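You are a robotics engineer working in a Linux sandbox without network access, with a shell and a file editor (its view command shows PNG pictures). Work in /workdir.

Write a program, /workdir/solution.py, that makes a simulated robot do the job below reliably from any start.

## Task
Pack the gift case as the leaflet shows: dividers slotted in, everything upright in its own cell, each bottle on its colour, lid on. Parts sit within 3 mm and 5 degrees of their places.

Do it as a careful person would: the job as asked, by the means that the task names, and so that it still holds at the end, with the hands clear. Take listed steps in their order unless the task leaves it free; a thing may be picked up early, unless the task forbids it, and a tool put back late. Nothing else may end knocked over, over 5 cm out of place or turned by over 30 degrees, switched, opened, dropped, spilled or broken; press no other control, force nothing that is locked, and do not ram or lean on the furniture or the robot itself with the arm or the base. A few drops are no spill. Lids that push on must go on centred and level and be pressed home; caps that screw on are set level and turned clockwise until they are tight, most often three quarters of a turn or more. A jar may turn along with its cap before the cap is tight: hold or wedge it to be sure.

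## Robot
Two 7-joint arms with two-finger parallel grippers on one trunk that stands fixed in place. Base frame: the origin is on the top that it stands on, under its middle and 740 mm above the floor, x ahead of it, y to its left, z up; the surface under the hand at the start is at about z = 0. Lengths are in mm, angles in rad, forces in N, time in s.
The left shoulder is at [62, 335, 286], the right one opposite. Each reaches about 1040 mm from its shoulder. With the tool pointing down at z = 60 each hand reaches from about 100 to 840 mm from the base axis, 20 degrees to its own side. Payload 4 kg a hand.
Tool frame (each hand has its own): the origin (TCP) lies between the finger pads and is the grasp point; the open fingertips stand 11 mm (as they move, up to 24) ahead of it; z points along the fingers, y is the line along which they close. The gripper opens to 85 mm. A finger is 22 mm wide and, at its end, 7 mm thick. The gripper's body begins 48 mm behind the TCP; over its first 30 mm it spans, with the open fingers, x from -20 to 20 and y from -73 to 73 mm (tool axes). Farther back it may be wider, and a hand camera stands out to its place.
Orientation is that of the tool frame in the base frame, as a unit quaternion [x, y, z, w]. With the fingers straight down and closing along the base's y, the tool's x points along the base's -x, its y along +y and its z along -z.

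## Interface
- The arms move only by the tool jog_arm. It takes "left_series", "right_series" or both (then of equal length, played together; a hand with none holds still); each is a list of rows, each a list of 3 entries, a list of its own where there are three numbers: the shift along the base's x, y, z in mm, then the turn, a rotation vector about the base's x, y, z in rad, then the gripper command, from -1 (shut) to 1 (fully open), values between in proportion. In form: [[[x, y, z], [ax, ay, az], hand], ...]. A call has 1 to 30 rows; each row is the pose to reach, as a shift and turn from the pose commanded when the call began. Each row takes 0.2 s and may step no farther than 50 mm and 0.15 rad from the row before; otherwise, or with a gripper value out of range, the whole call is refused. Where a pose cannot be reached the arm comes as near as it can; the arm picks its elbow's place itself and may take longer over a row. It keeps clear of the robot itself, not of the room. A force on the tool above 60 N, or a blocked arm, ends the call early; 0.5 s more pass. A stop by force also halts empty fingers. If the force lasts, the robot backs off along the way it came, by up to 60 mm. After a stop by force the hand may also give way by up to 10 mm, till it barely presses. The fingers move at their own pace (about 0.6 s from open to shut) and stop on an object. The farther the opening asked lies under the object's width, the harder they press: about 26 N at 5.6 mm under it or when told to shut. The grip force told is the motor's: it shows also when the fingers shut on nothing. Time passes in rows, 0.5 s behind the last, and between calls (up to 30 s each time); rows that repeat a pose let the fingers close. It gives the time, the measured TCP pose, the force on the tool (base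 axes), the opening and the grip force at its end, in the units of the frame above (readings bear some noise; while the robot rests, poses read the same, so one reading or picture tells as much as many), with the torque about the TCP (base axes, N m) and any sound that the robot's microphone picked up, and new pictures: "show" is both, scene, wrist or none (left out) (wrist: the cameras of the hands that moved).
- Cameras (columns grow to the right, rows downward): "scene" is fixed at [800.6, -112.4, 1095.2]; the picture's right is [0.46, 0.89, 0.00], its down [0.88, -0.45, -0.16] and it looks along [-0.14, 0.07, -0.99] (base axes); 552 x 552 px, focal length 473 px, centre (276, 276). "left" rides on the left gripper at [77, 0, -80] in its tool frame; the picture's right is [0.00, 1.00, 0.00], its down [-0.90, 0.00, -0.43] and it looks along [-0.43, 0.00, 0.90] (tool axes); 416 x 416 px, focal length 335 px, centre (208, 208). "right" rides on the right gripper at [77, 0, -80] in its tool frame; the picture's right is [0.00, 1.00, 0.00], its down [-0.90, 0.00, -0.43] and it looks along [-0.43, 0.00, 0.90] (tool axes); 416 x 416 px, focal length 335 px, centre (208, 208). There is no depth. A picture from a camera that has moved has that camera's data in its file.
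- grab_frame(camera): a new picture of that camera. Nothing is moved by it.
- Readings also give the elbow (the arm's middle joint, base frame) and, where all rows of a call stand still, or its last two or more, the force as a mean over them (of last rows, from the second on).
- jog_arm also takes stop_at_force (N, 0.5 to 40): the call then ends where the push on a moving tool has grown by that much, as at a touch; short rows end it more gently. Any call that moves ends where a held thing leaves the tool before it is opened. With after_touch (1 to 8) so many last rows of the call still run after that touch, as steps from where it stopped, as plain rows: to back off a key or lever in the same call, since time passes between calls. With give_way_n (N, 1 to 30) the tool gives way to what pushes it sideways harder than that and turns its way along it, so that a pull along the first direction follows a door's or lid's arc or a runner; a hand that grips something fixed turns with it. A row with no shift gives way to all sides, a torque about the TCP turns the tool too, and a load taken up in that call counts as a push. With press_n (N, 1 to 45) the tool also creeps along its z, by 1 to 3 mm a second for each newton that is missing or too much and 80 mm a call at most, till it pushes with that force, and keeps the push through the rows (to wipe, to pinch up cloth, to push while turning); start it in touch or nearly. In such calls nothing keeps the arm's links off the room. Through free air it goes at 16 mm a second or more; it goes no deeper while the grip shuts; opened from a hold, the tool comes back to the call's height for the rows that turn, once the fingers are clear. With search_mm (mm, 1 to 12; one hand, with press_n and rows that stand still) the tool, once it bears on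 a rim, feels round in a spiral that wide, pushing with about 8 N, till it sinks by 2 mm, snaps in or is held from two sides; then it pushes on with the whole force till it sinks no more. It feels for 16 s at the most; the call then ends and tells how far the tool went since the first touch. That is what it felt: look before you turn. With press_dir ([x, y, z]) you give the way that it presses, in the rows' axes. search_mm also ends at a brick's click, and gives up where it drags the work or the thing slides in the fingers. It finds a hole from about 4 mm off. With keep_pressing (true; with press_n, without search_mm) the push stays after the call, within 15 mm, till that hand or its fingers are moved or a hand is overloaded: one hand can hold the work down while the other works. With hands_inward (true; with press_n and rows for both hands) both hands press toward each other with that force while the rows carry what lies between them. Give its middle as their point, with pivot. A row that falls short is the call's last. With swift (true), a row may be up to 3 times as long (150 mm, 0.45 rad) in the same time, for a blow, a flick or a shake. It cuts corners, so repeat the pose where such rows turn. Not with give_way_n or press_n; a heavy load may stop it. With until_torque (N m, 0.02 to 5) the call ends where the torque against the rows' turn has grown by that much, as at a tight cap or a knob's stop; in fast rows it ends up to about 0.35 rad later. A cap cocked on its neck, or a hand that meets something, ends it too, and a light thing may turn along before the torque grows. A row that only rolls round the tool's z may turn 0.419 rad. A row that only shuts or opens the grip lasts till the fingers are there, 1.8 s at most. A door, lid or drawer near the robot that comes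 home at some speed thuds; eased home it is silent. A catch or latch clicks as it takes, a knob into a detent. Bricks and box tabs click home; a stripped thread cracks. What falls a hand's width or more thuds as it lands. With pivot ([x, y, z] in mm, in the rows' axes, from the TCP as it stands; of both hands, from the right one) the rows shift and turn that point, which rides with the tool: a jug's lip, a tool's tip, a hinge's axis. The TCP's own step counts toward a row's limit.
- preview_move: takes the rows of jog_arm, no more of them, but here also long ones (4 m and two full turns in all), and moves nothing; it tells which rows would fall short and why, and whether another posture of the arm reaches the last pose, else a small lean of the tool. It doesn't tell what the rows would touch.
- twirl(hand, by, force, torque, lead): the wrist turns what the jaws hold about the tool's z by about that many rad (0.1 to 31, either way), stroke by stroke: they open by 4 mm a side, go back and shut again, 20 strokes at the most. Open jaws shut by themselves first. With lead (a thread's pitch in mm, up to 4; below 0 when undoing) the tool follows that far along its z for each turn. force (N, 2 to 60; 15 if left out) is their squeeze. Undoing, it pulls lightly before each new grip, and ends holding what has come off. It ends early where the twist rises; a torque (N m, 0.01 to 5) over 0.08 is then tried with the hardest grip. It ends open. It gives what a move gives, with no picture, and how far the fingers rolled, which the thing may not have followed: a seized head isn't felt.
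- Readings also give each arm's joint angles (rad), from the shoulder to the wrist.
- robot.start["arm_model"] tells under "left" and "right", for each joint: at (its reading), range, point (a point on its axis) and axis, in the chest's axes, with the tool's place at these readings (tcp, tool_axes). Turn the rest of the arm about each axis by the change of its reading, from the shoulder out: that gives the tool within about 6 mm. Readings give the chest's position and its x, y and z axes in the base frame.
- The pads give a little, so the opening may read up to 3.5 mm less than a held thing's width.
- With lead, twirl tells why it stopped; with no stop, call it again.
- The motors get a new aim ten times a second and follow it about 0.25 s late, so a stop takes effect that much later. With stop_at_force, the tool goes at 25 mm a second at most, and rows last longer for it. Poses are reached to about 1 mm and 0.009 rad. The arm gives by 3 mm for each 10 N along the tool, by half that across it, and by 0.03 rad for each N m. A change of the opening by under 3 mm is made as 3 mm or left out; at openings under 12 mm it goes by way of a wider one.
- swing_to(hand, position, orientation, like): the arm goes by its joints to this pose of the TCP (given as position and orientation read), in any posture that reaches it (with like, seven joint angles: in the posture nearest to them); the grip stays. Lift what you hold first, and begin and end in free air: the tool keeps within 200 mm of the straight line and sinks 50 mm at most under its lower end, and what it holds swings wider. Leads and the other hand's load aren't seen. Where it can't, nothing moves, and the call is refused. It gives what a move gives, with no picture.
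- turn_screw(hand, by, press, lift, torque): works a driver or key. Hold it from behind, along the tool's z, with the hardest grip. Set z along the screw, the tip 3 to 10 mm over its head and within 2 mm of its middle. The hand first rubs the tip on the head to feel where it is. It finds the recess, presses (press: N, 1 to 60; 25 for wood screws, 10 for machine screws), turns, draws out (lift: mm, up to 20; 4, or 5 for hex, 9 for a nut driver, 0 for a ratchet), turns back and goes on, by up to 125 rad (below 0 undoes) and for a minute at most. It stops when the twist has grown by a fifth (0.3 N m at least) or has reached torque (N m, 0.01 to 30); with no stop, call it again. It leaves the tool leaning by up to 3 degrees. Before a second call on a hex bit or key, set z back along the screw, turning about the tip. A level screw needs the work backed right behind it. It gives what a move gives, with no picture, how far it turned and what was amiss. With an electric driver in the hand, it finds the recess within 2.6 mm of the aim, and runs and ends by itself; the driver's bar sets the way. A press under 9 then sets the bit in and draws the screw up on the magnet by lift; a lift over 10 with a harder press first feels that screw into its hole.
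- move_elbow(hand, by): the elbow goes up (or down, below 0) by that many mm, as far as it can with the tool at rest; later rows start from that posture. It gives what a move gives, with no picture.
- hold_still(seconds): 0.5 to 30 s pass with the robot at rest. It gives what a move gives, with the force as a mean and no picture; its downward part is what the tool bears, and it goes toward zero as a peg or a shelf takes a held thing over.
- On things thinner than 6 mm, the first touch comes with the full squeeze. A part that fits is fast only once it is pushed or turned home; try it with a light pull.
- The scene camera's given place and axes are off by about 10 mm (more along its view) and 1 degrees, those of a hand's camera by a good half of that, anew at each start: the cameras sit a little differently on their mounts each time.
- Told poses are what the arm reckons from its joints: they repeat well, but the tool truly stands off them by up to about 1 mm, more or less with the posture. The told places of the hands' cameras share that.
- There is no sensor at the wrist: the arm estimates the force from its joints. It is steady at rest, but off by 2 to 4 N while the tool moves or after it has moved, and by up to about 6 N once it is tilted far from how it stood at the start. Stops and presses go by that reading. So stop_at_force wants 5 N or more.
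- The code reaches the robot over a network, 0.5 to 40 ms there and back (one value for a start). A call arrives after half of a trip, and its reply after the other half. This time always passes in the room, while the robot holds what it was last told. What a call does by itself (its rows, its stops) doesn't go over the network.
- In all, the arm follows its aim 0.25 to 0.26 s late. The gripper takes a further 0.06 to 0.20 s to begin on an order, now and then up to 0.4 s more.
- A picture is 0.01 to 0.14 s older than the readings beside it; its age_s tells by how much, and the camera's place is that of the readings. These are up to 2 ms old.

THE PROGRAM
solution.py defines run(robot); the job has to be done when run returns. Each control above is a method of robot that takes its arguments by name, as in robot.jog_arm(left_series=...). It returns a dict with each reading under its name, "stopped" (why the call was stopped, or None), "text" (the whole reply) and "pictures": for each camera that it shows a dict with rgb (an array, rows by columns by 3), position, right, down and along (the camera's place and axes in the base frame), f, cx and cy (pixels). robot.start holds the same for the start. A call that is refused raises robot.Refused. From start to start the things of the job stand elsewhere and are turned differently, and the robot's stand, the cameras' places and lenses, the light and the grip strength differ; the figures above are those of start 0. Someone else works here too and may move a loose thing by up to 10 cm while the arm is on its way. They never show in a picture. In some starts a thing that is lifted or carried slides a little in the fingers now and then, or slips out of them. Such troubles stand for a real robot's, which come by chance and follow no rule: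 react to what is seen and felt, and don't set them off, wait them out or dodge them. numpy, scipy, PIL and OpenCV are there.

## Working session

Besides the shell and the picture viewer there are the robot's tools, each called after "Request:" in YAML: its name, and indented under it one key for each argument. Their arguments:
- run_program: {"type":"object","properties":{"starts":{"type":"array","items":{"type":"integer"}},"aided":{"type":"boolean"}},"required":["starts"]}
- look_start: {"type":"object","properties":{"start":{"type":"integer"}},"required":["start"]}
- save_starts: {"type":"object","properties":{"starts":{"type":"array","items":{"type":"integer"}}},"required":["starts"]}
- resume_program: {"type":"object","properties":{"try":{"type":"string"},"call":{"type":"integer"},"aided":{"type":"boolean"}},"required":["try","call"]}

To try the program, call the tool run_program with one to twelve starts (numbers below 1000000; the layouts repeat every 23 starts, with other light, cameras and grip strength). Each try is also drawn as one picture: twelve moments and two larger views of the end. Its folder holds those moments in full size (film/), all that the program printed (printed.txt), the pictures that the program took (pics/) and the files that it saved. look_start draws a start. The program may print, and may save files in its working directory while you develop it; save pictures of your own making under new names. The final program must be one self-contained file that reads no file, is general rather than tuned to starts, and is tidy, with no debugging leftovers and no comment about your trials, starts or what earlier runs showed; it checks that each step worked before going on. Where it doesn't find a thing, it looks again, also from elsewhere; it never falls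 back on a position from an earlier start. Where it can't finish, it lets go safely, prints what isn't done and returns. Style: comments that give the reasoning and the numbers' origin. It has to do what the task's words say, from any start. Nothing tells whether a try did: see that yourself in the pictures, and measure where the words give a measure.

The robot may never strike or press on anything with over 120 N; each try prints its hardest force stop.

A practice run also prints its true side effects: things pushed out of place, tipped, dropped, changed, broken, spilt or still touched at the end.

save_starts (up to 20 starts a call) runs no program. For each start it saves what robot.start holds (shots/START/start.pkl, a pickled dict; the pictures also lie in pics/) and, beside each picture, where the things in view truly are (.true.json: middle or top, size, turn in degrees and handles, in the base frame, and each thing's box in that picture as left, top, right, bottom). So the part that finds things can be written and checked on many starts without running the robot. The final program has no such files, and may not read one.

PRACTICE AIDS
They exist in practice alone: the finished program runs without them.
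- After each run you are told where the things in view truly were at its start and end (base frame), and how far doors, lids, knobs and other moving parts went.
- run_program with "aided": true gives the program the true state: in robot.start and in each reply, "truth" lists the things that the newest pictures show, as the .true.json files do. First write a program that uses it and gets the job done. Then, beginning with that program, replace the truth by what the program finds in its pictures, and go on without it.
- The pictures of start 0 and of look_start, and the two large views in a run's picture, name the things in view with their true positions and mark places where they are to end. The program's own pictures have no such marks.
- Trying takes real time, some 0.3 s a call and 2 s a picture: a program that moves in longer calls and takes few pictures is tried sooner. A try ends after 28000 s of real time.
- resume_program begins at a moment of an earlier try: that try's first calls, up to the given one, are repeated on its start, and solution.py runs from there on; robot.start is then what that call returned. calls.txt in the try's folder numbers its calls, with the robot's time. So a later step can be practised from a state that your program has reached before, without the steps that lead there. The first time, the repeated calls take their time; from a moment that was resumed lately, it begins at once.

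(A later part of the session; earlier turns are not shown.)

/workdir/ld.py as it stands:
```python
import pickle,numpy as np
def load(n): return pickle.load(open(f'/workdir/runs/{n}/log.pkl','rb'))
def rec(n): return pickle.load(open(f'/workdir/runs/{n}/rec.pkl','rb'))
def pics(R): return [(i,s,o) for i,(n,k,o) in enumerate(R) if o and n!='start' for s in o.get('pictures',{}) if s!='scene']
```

Request:
run_program:
  starts: [1,3,8,17]

```text
start 1: the program ran to its end; ended at 611 s after 271 calls; force stops 0; side effects: gift elderberry on the floor; picture: runs/034_start1/film.png
truly, at the start (base frame, mm): long divider middle [560.0, -270.0, 36.0], turned 90.0 degrees; short divider middle [660.0, -335.0, 36.0], turned 90.0 degrees; short divider middle [660.0, -205.0, 36.0], turned 90.0 degrees; short divider middle [610.0, -335.0, 36.0], turned 90.0 degrees; short divider middle [610.0, -205.0, 36.0], turned 90.0 degrees; cherry gift bottle middle [578.0, 276.0, 55.0], turned -100.0 degrees; ginger gift bottle middle [658.0, 118.0, 55.0], turned 145.0 degrees; lemon gift bottle middle [393.0, 270.0, 55.0], turned 61.0 degrees; mint gift bottle middle [696.0, 399.0, 55.0], turned 148.0 degrees; vanilla gift bottle middle [486.0, 341.0, 55.0], turned -103.0 degrees; cinnamon gift bottle middle [417.0, -23.0, 55.0], turned 14.0 degrees; elderberry gift bottle middle [697.0, 276.0, 55.0], turned 19.0 degrees; lavender gift bottle middle [396.0, 137.0, 55.0], turned -64.0 degrees; recipe tube middle [598.0, 408.0, 53.0], turned 174.0 degrees; bar measure middle [586.0, 338.0, 51.0], turned 152.0 degrees; gift case lid middle [450.0, -270.0, 56.0], turned 90.0 degrees
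truly, at the end (base frame, mm): long divider middle [560.0, -270.0, 36.0], turned 90.0 degrees; short divider middle [660.0, -335.0, 36.0], turned 90.0 degrees; short divider middle [660.0, -205.0, 36.0], turned 90.0 degrees; short divider middle [610.0, -335.0, 36.0], turned 90.0 degrees; short divider middle [610.0, -205.0, 36.0], turned 90.0 degrees; cherry gift bottle middle [640.0, -18.0, 55.0], turned -94.0 degrees; ginger gift bottle middle [445.0, 204.0, 55.0], turned -37.0 degrees; lemon gift bottle middle [393.0, 270.0, 55.0], turned 61.0 degrees; mint gift bottle middle [696.0, 399.0, 55.0], turned 148.0 degrees; vanilla gift bottle middle [486.0, 341.0, 55.0], turned -103.0 degrees; cinnamon gift bottle middle [417.0, -23.0, 55.0], turned 14.0 degrees; elderberry gift bottle middle [810.0, 197.0, -720.0], turned 93.0 degrees; lavender gift bottle middle [396.0, 137.0, 55.0], turned -64.0 degrees; recipe tube middle [639.0, -94.0, 53.0], turned 14.0 degrees; bar measure middle [624.0, 368.0, 24.0], turned 128.0 degrees; gift case lid middle [450.0, -270.0, 56.0], turned 90.0 degrees
measure False None
recipe tube False [639.81 -95.3    8.  ]
purple bottle False None
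red bottle False [639.81 -20.3    8.  ]
orange bottle False [444.81 204.7    8.  ]

start 3: the program crashed; ended at 277 s after 136 calls; force stops 0; side effects: none; picture: runs/034_start3/film.png
truly, at the start (base frame, mm): long divider middle [560.0, -270.0, 36.0], turned 90.0 degrees; short divider middle [660.0, -335.0, 36.0], turned 90.0 degrees; short divider middle [660.0, -205.0, 36.0], turned 90.0 degrees; short divider middle [610.0, -335.0, 36.0], turned 90.0 degrees; short divider middle [610.0, -205.0, 36.0], turned 90.0 degrees; cherry gift bottle middle [698.0, 293.0, 55.0], turned 174.0 degrees; ginger gift bottle middle [386.0, 97.0, 55.0], turned 57.0 degrees; lemon gift bottle middle [384.0, 299.0, 55.0], turned -67.0 degrees; mint gift bottle middle [461.0, 444.0, 55.0], turned -58.0 degrees; vanilla gift bottle middle [553.0, 374.0, 55.0], turned 85.0 degrees; cinnamon gift bottle middle [517.0, 183.0, 55.0], turned -126.0 degrees; elderberry gift bottle middle [610.0, 266.0, 55.0], turned 67.0 degrees; lavender gift bottle middle [412.0, -7.0, 55.0], turned 132.0 degrees; recipe tube middle [615.0, 409.0, 53.0], turned 20.0 degrees; bar measure middle [481.0, 338.0, 51.0], turned 147.0 degrees; gift case lid middle [450.0, -270.0, 56.0], turned 90.0 degrees
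truly, at the end (base frame, mm): long divider middle [560.0, -270.0, 36.0], turned 90.0 degrees; short divider middle [660.0, -335.0, 36.0], turned 90.0 degrees; short divider middle [660.0, -205.0, 36.0], turned 90.0 degrees; short divider middle [610.0, -335.0, 36.0], turned 90.0 degrees; short divider middle [610.0, -205.0, 36.0], turned 90.0 degrees; cherry gift bottle middle [693.0, 295.0, 27.0], turned 104.0 degrees; ginger gift bottle middle [369.0, 122.0, 27.0], turned -37.0 degrees; mint gift bottle middle [461.0, 444.0, 55.0], turned -58.0 degrees; vanilla gift bottle middle [553.0, 374.0, 55.0], turned 85.0 degrees; cinnamon gift bottle middle [517.0, 183.0, 55.0], turned -126.0 degrees; elderberry gift bottle middle [597.0, 257.0, 28.0], turned 139.0 degrees; lavender gift bottle middle [412.0, -7.0, 55.0], turned 132.0 degrees; recipe tube middle [617.0, 419.0, 25.0], turned 10.0 degrees; bar measure middle [484.0, 348.0, 24.0], turned 139.0 degrees; gift case lid middle [450.0, -270.0, 56.0], turned 90.0 degrees; gift case middle [525.0, 20.0, 33.0], turned 90.0 degrees
T the right arm cannot reach [387.  97. 175.]
Traceback (most recent call last):
  File "solution.py", line 1756, in run
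    hand.set_opening(60); hand.rise(LOOK)
                          ~~~~~~~~~^^^^^^
  File "solution.py", line 1138, in rise
    self.move(raised(self.tool, height - self.tool[2, 3]), step)
    ~~~~~~~~~^^^^^^^^^^^^^^^^^^^^^^^^^^^^^^^^^^^^^^^^^^^^^^^^^^^
  File "solution.py", line 1124, in move
    raise Trouble(f"the {self.side} arm cannot reach {np.round(places[1])}")
<run_path>.Trouble: the right arm cannot reach [387.  97. 175.]

During handling of the above exception, another exception occurred:

Traceback (most recent call last):
  File "solution.py", line 1800, in run
    try: _run(_Rec(robot))
         ~~~~^^^^^^^^^^^^^
  File "solution.py", line 1757, in run
    except Trouble as t: print('T',t); hand.set_opening(60); hand.rise(LOOK)
                                                             ~~~~~~~~~^^^^^^
  File "solution.py", line 1138, in rise
    self.move(raised(self.tool, height - self.tool[2, 3]), step)
    ~~~~~~~~~^^^^^^^^^^^^^^^^^^^^^^^^^^^^^^^^^^^^^^^^^^^^^^^^^^^
  File "solution.py", line 1124, in move
    raise Trouble(f"the {self.side} arm cannot reach {np.round(places[1])}")
<run_path>.Trouble: the right arm cannot reach [386.  95. 175.]

start 8: the program ran to its end; ended at 1147 s after 534 calls; force stops 6, the hardest at 93 N; side effects: none; picture: runs/034_start8/film.png
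truly, at the start (base frame, mm): long divider middle [560.0, -270.0, 36.0], turned 90.0 degrees; short divider middle [660.0, -335.0, 36.0], turned 90.0 degrees; short divider middle [660.0, -205.0, 36.0], turned 90.0 degrees; short divider middle [610.0, -335.0, 36.0], turned 90.0 degrees; short divider middle [610.0, -205.0, 36.0], turned 90.0 degrees; cherry gift bottle middle [587.0, 272.0, 55.0], turned -168.0 degrees; ginger gift bottle middle [664.0, -4.0, 55.0], turned -35.0 degrees; lemon gift bottle middle [460.0, 406.0, 55.0], turned -100.0 degrees; mint gift bottle middle [607.0, 414.0, 55.0], turned -58.0 degrees; vanilla gift bottle middle [529.0, 353.0, 55.0], turned 161.0 degrees; cinnamon gift bottle middle [387.0, -7.0, 55.0], turned 108.0 degrees; elderberry gift bottle middle [695.0, 384.0, 55.0], turned -5.0 degrees; lavender gift bottle middle [606.0, 210.0, 55.0], turned -62.0 degrees; recipe tube middle [529.0, 443.0, 53.0], turned 84.0 degrees; bar measure middle [592.0, 349.0, 51.0], turned -81.0 degrees; gift case lid middle [480.0, -254.0, 56.0], turned -84.0 degrees
truly, at the end (base frame, mm): long divider middle [560.0, -270.0, 36.0], turned 90.0 degrees; short divider middle [660.0, -335.0, 36.0], turned 90.0 degrees; short divider middle [660.0, -205.0, 36.0], turned 90.0 degrees; short divider middle [610.0, -335.0, 36.0], turned 90.0 degrees; short divider middle [610.0, -205.0, 36.0], turned 90.0 degrees; cherry gift bottle middle [587.0, 272.0, 55.0], turned -168.0 degrees; ginger gift bottle middle [520.0, 223.0, 55.0], turned -35.0 degrees; lemon gift bottle middle [460.0, 406.0, 55.0], turned -100.0 degrees; mint gift bottle middle [607.0, 414.0, 55.0], turned -58.0 degrees; vanilla gift bottle middle [640.0, -19.0, 55.0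], turned -162.0 degrees; cinnamon gift bottle middle [387.0, -7.0, 55.0], turned 108.0 degrees; elderberry gift bottle middle [695.0, 384.0, 55.0], turned -5.0 degrees; lavender gift bottle middle [641.0, -93.0, 55.0], turned -37.0 degrees; recipe tube middle [501.0, 470.0, 22.0], turned -175.0 degrees; bar measure middle [446.0, 206.0, 51.0], turned -17.0 degrees; gift case lid middle [480.0, -254.0, 56.0], turned -84.0 degrees
recipe tube it slipped out of the fingers
recipe tube the recipe tube is not where it was last seen
recipe tube the recipe tube is not where it was last seen
orange bottle the orange bottle is not where it was last seen
measure False [446.11 206.2    8.  ]
recipe tube True [493.42 513.75  17.86]
orange bottle False [520.22 220.23   8.  ]
blue bottle False [640.22 -94.77   8.  ]
cream bottle False [640.22 -19.77   8.  ]

start 17: the program crashed; ended at 256 s after 132 calls; force stops 0; side effects: gift leaflet is still touched; picture: runs/034_start17/film.png
truly, at the start (base frame, mm): long divider middle [560.0, -370.0, 36.0], turned 90.0 degrees; short divider middle [660.0, -435.0, 36.0], turned 90.0 degrees; short divider middle [660.0, -305.0, 36.0], turned 90.0 degrees; short divider middle [610.0, -435.0, 36.0], turned 90.0 degrees; short divider middle [610.0, -305.0, 36.0], turned 90.0 degrees; cherry gift bottle middle [498.0, 174.0, 55.0], turned 16.0 degrees; ginger gift bottle middle [639.0, -108.0, 55.0], turned -33.0 degrees; lemon gift bottle middle [389.0, 226.0, 55.0], turned 174.0 degrees; mint gift bottle middle [466.0, 339.0, 55.0], turned -45.0 degrees; vanilla gift bottle middle [669.0, 286.0, 55.0], turned 39.0 degrees; cinnamon gift bottle middle [678.0, -12.0, 55.0], turned 25.0 degrees; elderberry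 gift bottle middle [670.0, 179.0, 55.0], turned 100.0 degrees; lavender gift bottle middle [413.0, 59.0, 55.0], turned -83.0 degrees; recipe tube middle [578.0, 331.0, 53.0], turned 146.0 degrees; bar measure middle [605.0, 242.0, 51.0], turned 100.0 degrees; gift case lid middle [450.0, -370.0, 56.0], turned 90.0 degrees
truly, at the end (base frame, mm): long divider middle [560.0, -370.0, 36.0], turned 90.0 degrees; short divider middle [660.0, -435.0, 36.0], turned 90.0 degrees; short divider middle [660.0, -305.0, 36.0], turned 90.0 degrees; short divider middle [610.0, -435.0, 36.0], turned 90.0 degrees; short divider middle [610.0, -305.0, 36.0], turned 90.0 degrees; cherry gift bottle middle [490.0, 158.0, 55.0], turned 14.0 degrees; ginger gift bottle middle [639.0, -108.0, 55.0], turned -33.0 degrees; lemon gift bottle middle [389.0, 226.0, 55.0], turned 174.0 degrees; mint gift bottle middle [466.0, 339.0, 55.0], turned -45.0 degrees; vanilla gift bottle middle [669.0, 286.0, 55.0], turned 39.0 degrees; cinnamon gift bottle middle [678.0, -12.0, 55.0], turned 25.0 degrees; elderberry gift bottle middle [664.0, 170.0, 28.0], turned 148.0 degrees; lavender gift bottle middle [417.0, 69.0, 28.0], turned -29.0 degrees; recipe tube middle [573.0, 338.0, 25.0], turned -159.0 degrees; bar measure middle [605.0, 242.0, 51.0], turned 102.0 degrees; gift case lid middle [450.0, -370.0, 56.0], turned 90.0 degrees
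T it slipped out of the fingers
T the right arm cannot reach [498. 173. 175.]
Traceback (most recent call last):
  File "solution.py", line 1756, in run
    hand.set_opening(60); hand.rise(LOOK)
                          ~~~~~~~~~^^^^^^
  File "solution.py", line 1138, in rise
    self.move(raised(self.tool, height - self.tool[2, 3]), step)
    ~~~~~~~~~^^^^^^^^^^^^^^^^^^^^^^^^^^^^^^^^^^^^^^^^^^^^^^^^^^^
  File "solution.py", line 1124, in move
    raise Trouble(f"the {self.side} arm cannot reach {np.round(places[1])}")
<run_path>.Trouble: the right arm cannot reach [498. 173. 175.]

During handling of the above exception, another exception occurred:

Traceback (most recent call last):
  File "solution.py", line 1800, in run
    try: _run(_Rec(robot))
         ~~~~^^^^^^^^^^^^^
  File "solution.py", line 1757, in run
    except Trouble as t: print('T',t); hand.set_opening(60); hand.rise(LOOK)
                                                             ~~~~~~~~~^^^^^^
  File "solution.py", line 1138, in rise
    self.move(raised(self.tool, height - self.tool[2, 3]), step)
    ~~~~~~~~~^^^^^^^^^^^^^^^^^^^^^^^^^^^^^^^^^^^^^^^^^^^^^^^^^^^
  File "solution.py", line 1124, in move
    raise Trouble(f"the {self.side} arm cannot reach {np.round(places[1])}")
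<run_path>.Trouble: the right arm cannot reach [498. 172. 175.]
```

```bash
cd /workdir; sed -n '/^STATE/,$p' runs/034_start8/log.txt | grep -v "^refit\|cand 0.[0-6]\|show\|settle" | grep -n "===\|grip\|stopped\|cand\|heard" | cut -c1-230 | awk '{k=$3" "substr($4,1,4)} k!=p||!/cand/{print} {p=k}' | head -90
```

```text
25:   cand 0.92 [663.54 -15.26  27.34] [-0.64 -0.77 -0.02]
28:   cand 0.9 [663.57 -15.13  27.59] [-0.64 -0.77 -0.02]
29:   cand 0.89 [510.85 320.66  27.18] [ 0.65 -0.76  0.  ]
30:   cand 0.85 [604.4  197.91  26.63] [-0.45 -0.89  0.  ]
31:   cand 0.84 [604.43 197.92  26.51] [-0.45 -0.89  0.  ]
32:   cand 0.8 [513.42 317.66  27.2 ] [ 0.64 -0.76 -0.02]
33:   cand 0.77 [489.9  345.54  27.53] [-0.65  0.76 -0.02]
34:   cand 0.76 [489.91 345.62  27.65] [-0.64  0.77 -0.02]
37:   cand 0.74 [509.66 322.    27.06] [-0.61  0.79  0.07]
38:   cand 0.72 [509.87 321.93  27.47] [-0.65  0.75  0.06]
39:   cand 0.7 [510.07 321.45  26.57] [-0.62  0.79  0.05]
41:   cand 0.93 [523.34 433.68  24.23] [ 0.28 -0.96 -0.02]
44:   cand 0.82 [522.98 434.8   24.34] [-0.29  0.96  0.06]
45:   cand 0.81 [523.02 434.82  24.35] [-0.28  0.96  0.06]
47:   cand 0.91 [652.04 315.61  23.46] [ 0.62  0.78 -0.04]
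48:   cand 0.71 [651.78 315.11  23.5 ] [-0.63 -0.77  0.07]
50:=== stand measure True False
51:grip -3.1276437353705107 1 left 0.2 [-16.21   0.    41.  ] [625.41 281.9   25.24]
79:=== stand recipe tube True False
80:grip -5.285110429753756 7 left -0.2 [-9.98  0.   18.  ] [510.64 476.85  25.  ]
89:  #216 jog l 463.5 8 [517.4, 460.0, 129.0] F [-0.8, -0.3, 2.3] w 30.8  stopped in row 6 (left hand): the held thing left the tool; the commanded pose is now the 
120:   cand 0.92 [510.85 320.72  26.83] [ 0.65 -0.76  0.01]
121:   cand 0.91 [663.59 -15.42  27.19] [-0.64 -0.77 -0.02]
123:   cand 0.9 [663.58 -15.41  27.17] [-0.64 -0.77 -0.02]
125:   cand 0.84 [604.44 198.07  26.7 ] [-0.45 -0.89 -0.01]
127:   cand 0.82 [511.81 319.66  26.06] [ 0.64 -0.76 -0.09]
128:   cand 0.78 [489.91 345.52  27.3 ] [-0.65  0.76 -0.03]
129:   cand 0.77 [489.78 345.83  27.98] [-0.65  0.76 -0.01]
130:   cand 0.75 [513.54 317.65  27.43] [ 0.65 -0.76 -0.02]
131:   cand 0.73 [509.54 322.09  26.34] [-0.61  0.79  0.07]
133:   cand 0.86 [501.2  469.77  21.69] [ 0.17 -0.98  0.1 ]
134:   cand 0.85 [501.17 469.93  21.85] [ 0.17 -0.98  0.1 ]
136:   cand 0.71 [501.08 470.99  21.96] [-0.18  0.98 -0.06]
137:   cand 0.7 [501.08 470.99  21.86] [-0.18  0.98 -0.06]
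139:=== stand recipe tube True False
140:grip -9.543435436502383 18 left 0 [-9.98  0.   42.  ] [493.36 513.83  16.98]
143:  #269 jog l 570.7 30 [499.8, 476.3, 86.4] F [1.8, -0.6, 3.0] w 43.7 {'stop_at_force': 6} stopped in row 25 (left hand): the force on the tool changed by as much as was asked; the 
145:  #271 jog l 572.7 3 [504.9, 486.1, 80.4] F [-0.6, 2.3, 1.9] w 43.7  stopped in row 2 (left hand): the force on the tool passed its limit at 90 N (the readings
147:  #273 jog l 574.6 3 [505.2, 482.7, 82.2] F [-0.8, 3.8, 1.2] w 43.7  stopped in row 2 (left hand): the force on the tool passed its limit at 87 N (the readings
149:  #275 jog l 576.5 3 [507.1, 477.9, 81.0] F [0.7, -0.2, 0.0] w 43.7  stopped in row 2 (left hand): the force on the tool passed its limit at 77 N (the readings
150:  #276 jog l 577.7 26 [507.9, 477.1, 82.5] F [-1.7, 0.7, 1.8] w 43.7 {'stop_at_force': 6} stopped in row 3 (left hand): the force on the tool changed by as much as was asked; the c
183:   cand 0.91 [510.79 320.7   27.16] [ 0.65 -0.76  0.  ]
184:   cand 0.88 [663.48 -15.3   27.67] [-0.64 -0.77 -0.02]
186:   cand 0.87 [663.51 -15.24  27.73] [-0.64 -0.77 -0.02]
187:   cand 0.85 [604.41 197.9   26.46] [-0.46 -0.89  0.  ]
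188:   cand 0.76 [489.96 345.39  27.32] [-0.65  0.76 -0.03]
190:   cand 0.73 [513.96 317.04  27.41] [ 0.65 -0.76 -0.  ]
191:   cand 0.73 [512.27 318.57  25.91] [ 0.63 -0.77 -0.08]
193:   cand 0.93 [501.37 469.86  22.21] [ 0.17 -0.98  0.1 ]
194:   cand 0.92 [501.33 469.79  22.24] [ 0.17 -0.98  0.1 ]
195:   cand 0.91 [501.44 469.74  22.29] [ 0.17 -0.98  0.11]
196:   cand 0.74 [501.13 471.34  23.09] [-0.18  0.98 -0.04]
197:   cand 0.71 [501.39 471.52  24.11] [-0.12  0.99 -0.03]
199:=== stand recipe tube True False
200:grip -9.520953536104347 21 left 0 [-9.98  0.   42.  ] [493.56 513.95  17.69]
203:  #331 jog l 694.9 30 [499.5, 476.8, 85.7] F [-0.6, -0.3, 3.1] w 43.7 {'stop_at_force': 6} stopped in row 25 (left hand): the force on the tool changed by as much as was asked; the 
205:  #333 jog l 696.9 3 [504.5, 485.2, 80.3] F [-1.3, 0.1, 1.2] w 43.7  stopped in row 2 (left hand): the force on the tool passed its limit at 93 N (the readings
207:  #335 jog l 698.8 3 [506.5, 482.2, 81.5] F [2.2, 0.0, 1.5] w 43.7  stopped in row 2 (left hand): the force on the tool passed its limit at 83 N (the readings
209:  #337 jog l 700.8 3 [510.8, 474.7, 83.1] F [3.6, -4.1, 3.2] w 43.7  stopped in row 2 (left hand): the force on the tool passed its limit at 92 N (the readings
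210:  #338 jog l 701.9 27 [508.6, 479.9, 81.9] F [-0.2, -0.1, 3.8] w 43.7 {'stop_at_force': 6} stopped in row 3 (left hand): the force on the tool changed by as much as was asked; the c
243:   cand 0.91 [663.52 -15.41  27.39] [-0.64 -0.77 -0.01]
245:   cand 0.9 [663.51 -15.4   27.49] [-0.64 -0.77 -0.01]
247:   cand 0.88 [510.77 320.72  27.41] [ 0.65 -0.76  0.  ]
248:   cand 0.86 [604.39 197.93  26.53] [-0.45 -0.89  0.  ]
249:   cand 0.85 [604.39 197.93  26.47] [-0.45 -0.89  0.01]
250:   cand 0.81 [513.13 317.78  26.78] [ 0.64 -0.77 -0.04]
251:   cand 0.79 [489.89 345.39  27.35] [-0.65  0.76 -0.03]
252:   cand 0.78 [489.88 345.4   27.39] [-0.65  0.76 -0.03]
253:   cand 0.75 [509.7  321.7   27.25] [-0.6   0.8   0.06]
254:   cand 0.72 [511.38 319.89  26.73] [ 0.64 -0.76 -0.08]
256:   cand 0.88 [501.33 469.72  22.31] [ 0.17 -0.98  0.1 ]
257:   cand 0.87 [501.34 469.74  22.31] [ 0.17 -0.98  0.1 ]
258:   cand 0.76 [501.14 470.81  22.48] [-0.18  0.98 -0.06]
260:   cand 0.75 [501.13 470.83  22.58] [-0.18  0.98 -0.06]
262:=== stand orange bottle True False
263:grip -7.350535653976245 29 right 0 [-9.26  0.   42.  ] [693.61  20.68  27.98]
299:   cand 0.93 [510.78 320.75  27.05] [ 0.65 -0.76  0.01]
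300:   cand 0.85 [642.47 -80.25  26.98] [-0.33 -0.94  0.01]
302:   cand 0.81 [604.5  197.87  26.65] [-0.45 -0.89 -0.  ]
304:   cand 0.8 [604.52 197.88  26.53] [-0.45 -0.89 -0.01]
305:   cand 0.77 [511.74 319.64  26.46] [ 0.64 -0.76 -0.1 ]
306:   cand 0.76 [513.86 317.18  28.14] [ 0.65 -0.76  0.  ]
307:   cand 0.7 [509.77 322.08  26.81] [-0.67  0.74  0.07]
309:   cand 0.91 [501.28 469.67  22.36] [ 0.17 -0.98  0.1 ]
310:   cand 0.9 [501.29 469.63  22.32] [ 0.18 -0.98  0.1 ]
312:   cand 0.74 [501.1  470.82  22.51] [-0.18  0.98 -0.06]
315:=== stand orange bottle True False
316:grip -7.8751843498688885 28 right 0 [-9.26  0.   42.  ] [657.94 -35.87  26.71]
341:=== stand blue bottle True False
342:grip -6.92565883578484 20 left 0 [-9.26  0.   42.  ] [625.76 239.79  26.85]
```

```bash
cd /workdir && for s in 3 17; do grep "  #" runs/034_start$s/log.txt | tail -12 | cut -c1-250; python - <<EOF
from ld import *
R=rec('034_start$s')
for n,k,o in R[-12:]: print(o['right_joint angles'],o['right_elbow'],o['right_orientation'])
EOF
done; sed -n '/^STATE/,$p' runs/034_start1/log.txt | grep "cand\|===\|costs" | cut -c1-100 | sed -n 30,62p
```

```text
  #125 jog r 260.8 2 [386.5, 97.7, 143.6] F [0.4, 0.2, 0.6] w 40.8  
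  #126 jog r 261.7 2 [386.4, 97.9, 137.5] F [-0.2, -0.7, -0.6] w 40.8 {'stop_at_force': 6} 
  #127 jog r 262.4 1 [386.4, 97.9, 137.5] F [-0.2, -0.6, -0.7] w 40.8 {'show': 'wrist'} 
  #128 jog r 264.6 8 [387.0, 97.1, 108.2] F [0.1, -0.3, 0.0] w 40.8 {'stop_at_force': 6} 
  #129 jog r 266.0 3 [386.9, 97.1, 108.1] F [-0.3, -0.4, 0.3] w 26.9  
  #130 jog r 268.1 8 [387.2, 97.6, 226.0] F [0.3, -1.9, -3.1] w 26.9  
  #131 jog r 269.8 6 [386.6, 96.6, 124.5] F [-0.5, 0.1, -1.6] w 26.9  
  #132 jog r 272.7 12 [387.0, 97.4, 113.5] F [0.8, -0.4, -0.1] w 26.9  
  #133 jog r 274.2 3 [386.9, 97.4, 113.2] F [0.6, 0.0, 0.5] w 60.5  
  #134 jog r 275.4 4 [386.2, 95.7, 134.0] F [1.0, -0.4, 1.4] w 60.5   right hand out of reach, approached as far as the arm can:row 2 (row 2: joint 6 at its end (1 is at the shoulder); sho
  #135 jog r 276.5 3 [386.2, 95.7, 133.7] F [0.9, -0.4, 1.1] w 60.5  
  #136 jog r 277.4 3 [385.5, 95.1, 143.8] F [0.6, 0.5, 0.2] w 60.5   right hand out of reach, approached as far as the arm can:row 2 (row 2: joint 6 at its end (1 is at the shoulder); sho
[0.71, 0.724, -0.37, 1.4, 0.278, 1.073, -0.344] [273.9, -154.1, 602.9] [0.924, 0.382, -0.001, 0.001]
[0.712, 0.731, -0.367, 1.408, 0.281, 1.056, -0.347] [275.1, -152.1, 601.1] [0.924, 0.382, -0.001, 0.001]
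[0.71, 0.731, -0.367, 1.408, 0.281, 1.056, -0.347] [275.1, -152.1, 601.1] [0.924, 0.382, -0.001, 0.001]
[0.717, 0.768, -0.353, 1.442, 0.295, 0.986, -0.358] [282.9, -142.9, 590.0] [0.924, 0.382, 0.0, 0.002]
[0.717, 0.768, -0.353, 1.442, 0.295, 0.986, -0.36] [282.9, -142.9, 590.0] [0.924, 0.382, 0.0, 0.002]
[0.71, 0.641, -0.382, 1.265, 0.237, 1.281, -0.307] [253.0, -171.9, 625.1] [0.924, 0.382, 0.001, 0.002]
[0.721, 0.744, -0.347, 1.426, 0.278, 1.023, -0.344] [276.0, -148.1, 596.9] [0.924, 0.382, 0.0, 0.002]
[0.824, 1.281, -0.312, 0.442, 0.188, 2.03, -0.195] [338.1, -38.1, 407.9] [0.883, 0.364, -0.274, 0.111]
[0.824, 1.281, -0.312, 0.442, 0.188, 2.03, -0.195] [338.1, -38.1, 407.9] [0.883, 0.364, -0.275, 0.112]
[0.867, 1.237, -0.086, 0.447, 0.007, 2.053, -0.138] [321.1, -31.0, 424.0] [0.884, 0.363, -0.271, 0.114]
[0.867, 1.237, -0.086, 0.445, 0.007, 2.054, -0.138] [321.1, -30.1, 424.1] [0.884, 0.363, -0.271, 0.114]
[0.866, 1.213, -0.089, 0.464, 0.007, 2.051, -0.138] [319.9, -34.0, 433.9] [0.885, 0.365, -0.269, 0.111]
  #121 jog r 240.8 2 [499.3, 173.7, 143.6] F [-0.1, 0.7, 0.1] w 40.4  
  #122 jog r 241.7 2 [499.0, 173.4, 136.3] F [-0.6, 0.7, 2.7] w 40.4 {'stop_at_force': 6} 
  #123 jog r 242.4 1 [499.0, 173.5, 137.0] F [-1.0, 0.8, 1.8] w 40.4 {'show': 'wrist'} 
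  #124 jog r 244.8 8 [498.9, 173.7, 107.9] F [1.6, 0.3, 1.8] w 40.4 {'stop_at_force': 6} 
  #125 jog r 246.6 3 [498.4, 173.4, 109.0] F [0.1, 0.5, 2.5] w 26.8  
  #126 jog r 248.7 8 [498.5, 173.3, 225.7] F [0.3, 1.3, 0.5] w 26.8  
  #127 jog r 250.4 6 [499.0, 173.4, 124.9] F [0.5, -1.0, -0.2] w 26.8  
  #128 jog r 251.9 13 [498.6, 173.0, 124.1] F [0.9, -0.4, 0.0] w 26.8   right hand out of reach, approached as far as the arm can:row 5 (row 5: joint 4 at its end (1 is at the shoulder); sho
  #129 jog r 253.4 3 [498.5, 173.1, 124.0] F [-0.7, -0.2, -0.7] w 60.4  
  #130 jog r 254.5 4 [497.9, 171.7, 134.1] F [-0.2, -0.5, 0.0] w 60.4   right hand out of reach, approached as far as the arm can:row 2 (row 2: joint 4 at its end (1 is at the shoulder); sho
  #131 jog r 255.6 3 [497.8, 171.8, 134.2] F [-0.2, -0.5, 0.1] w 60.4  
  #132 jog r 256.5 3 [496.9, 171.0, 143.6] F [-0.2, 0.3, 0.1] w 60.0   right hand out of reach, approached as far as the arm can:row 2 (row 2: joint 4 at its end (1 is at the shoulder); sho
[0.778, 1.035, -0.241, 0.712, 0.209, 1.412, 0.108] [321.0, -80.0, 502.0] [0.867, 0.499, 0.0, 0.0]
[0.778, 1.038, -0.241, 0.73, 0.211, 1.393, 0.106] [321.9, -80.2, 500.8] [0.867, 0.499, -0.001, 0.0]
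[0.778, 1.037, -0.241, 0.73, 0.211, 1.391, 0.106] [321.1, -79.9, 501.0] [0.867, 0.499, 0.0, 0.0]
[0.775, 1.059, -0.237, 0.775, 0.213, 1.325, 0.099] [324.9, -77.9, 492.9] [0.867, 0.499, 0.0, 0.0]
[0.777, 1.058, -0.236, 0.775, 0.213, 1.326, 0.099] [324.9, -77.9, 492.9] [0.867, 0.499, 0.0, 0.001]
[0.803, 1.012, -0.232, 0.492, 0.199, 1.648, 0.134] [312.1, -78.1, 510.0] [0.867, 0.499, 0.0, 0.001]
[0.78, 1.045, -0.229, 0.749, 0.204, 1.363, 0.106] [322.1, -78.0, 497.9] [0.867, 0.499, 0.0, 0.001]
[0.864, 1.365, -0.166, 0.03, 0.197, 1.922, 0.185] [330.9, -20.1, 372.9] [0.863, 0.497, -0.076, 0.044]
[0.862, 1.356, -0.166, 0.052, 0.197, 1.908, 0.182] [331.1, -20.9, 377.1] [0.864, 0.497, -0.076, 0.045]
[0.864, 1.347, -0.126, 0.037, 0.161, 1.93, 0.185] [330.2, -21.9, 380.0] [0.864, 0.497, -0.075, 0.044]
[0.864, 1.347, -0.126, 0.035, 0.161, 1.93, 0.185] [330.0, -20.9, 380.1] [0.863, 0.497, -0.075, 0.044]
[0.866, 1.342, -0.126, 0.021, 0.159, 1.95, 0.187] [330.0, -22.0, 382.0] [0.863, 0.497, -0.074, 0.044]
   cand 0.81 [529.1  391.07  24.66] [-0.09  0.99  0.06]
   cand 0.8 [529.19 391.09  24.55] [-0.07  1.    0.06]
   cand 0.57 [713.46  22.16  18.41] [ 0.01 -1.   -0.02]
   cand 0.57 [706.63  24.42  29.08] [ 0.01  1.   -0.  ]
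   cand 0.56 [299.59  53.52  26.29] [ 0.1  -0.99 -0.02]
   cand 0.56 [712.98  24.42  19.7 ] [ 0.01 -1.   -0.02]
   cand 0.54 [713.49  24.99  18.25] [ 0.01  1.   -0.03]
   cand 0.49 [299.2   57.03  26.12] [ 0.11 -0.99  0.01]
   cand 0.49 [298.65  54.42  25.67] [-0.12  0.99  0.04]
   cand 0.45 [303.36  53.84  21.78] [ 0.02 -1.   -0.01]
   cand 0.44 [295.66  53.62  27.08] [-0.07  1.    0.  ]
   cand 0.44 [708.64  24.03  32.71] [0.02 1.   0.07]
costs [0.46] margin 9
   cand 0.6 [621.58 370.01  23.11] [ 0.56  0.83 -0.04]
   cand 0.59 [621.56 370.06  23.23] [ 0.56  0.83 -0.04]
   cand 0.57 [621.48 370.02  23.13] [ 0.56  0.83 -0.04]
   cand 0.55 [620.35 368.39  23.44] [-0.52 -0.86  0.03]
   cand 0.54 [625.82 365.16  22.96] [-0.74 -0.67  0.07]
   cand 0.52 [626.19 365.08  23.96] [-0.75 -0.65  0.06]
   cand 0.5 [627.52 365.11  24.12] [ 0.74  0.68 -0.02]
   cand 0.45 [615.41 377.71  23.49] [-0.49 -0.87 -0.02]
   cand 0.43 [635.51 360.94  28.44] [-0.8  -0.59 -0.11]
   cand 0.42 [633.45 369.51  23.89] [-0.75 -0.66  0.01]
   cand 0.4 [301.64  58.07  30.87] [0.06 0.99 0.12]
   cand 0.4 [302.23  53.36  32.14] [0.07 0.99 0.11]
   cand 0.4 [304.59  57.47  28.67] [-0.06  1.    0.05]
   cand 0.4 [302.36  53.91  32.8 ] [0.08 0.99 0.13]
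   cand 0.37 [298.23  52.19  24.91] [-0.11  0.99  0.03]
=== stand measure False True
=== stand recipe tube True False
=== stand purple bottle False True
=== stand red bottle True False
=== stand orange bottle True False
```

```bash
cd /workdir; ls; wc -l src/*
```

```text
aided0.py
aided1.py
ba0.py
cal.pkl
cal2.pkl
cal3.pkl
cap.py
col.pkl
dev.py
devwrap.py
e1.py
e10.py
e11.py
e12.py
e13.py
e2.py
e3.py
e4.py
e5.py
e6.py
e7.py
e8.py
e9.py
e_sq.py
e_state.py
ed.py
geo.py
ld.py
lg.py
mk.py
montage.py
mot.py
pics
runs
sh.py
shots
show.py
sm.py
solution.py
src
st.py
start0
t1.py
t10.py
t11.py
t12.py
t13.py
t14.py
t15.py
t16.py
t17.py
t18.py
t19.py
t2.py
t20.py
t21.py
t22.py
t23.py
t24.py
t25.py
t26.py
t3.py
t30.py
t31.py
t32.py
t33.py
t34.py
t35.py
t36.py
t37.py
t38.py
t39.py
t4.py
t40.py
t41.py
t42.py
t43.py
t44.py
t45.py
t46.py
t47.py
t48.py
t49.py
t5.py
t50.py
t51.py
t52.py
t53.py
t54.py
t6.py
t7.py
t8.py
t9.py
v
xs.py
   70 src/10_geometry.py
  122 src/20_shapes.py
  240 src/25_parts.py
  220 src/30_vision.py
  331 src/35_bench.py
  217 src/40_hand.py
  535 src/50_job.py
 1735 total
```

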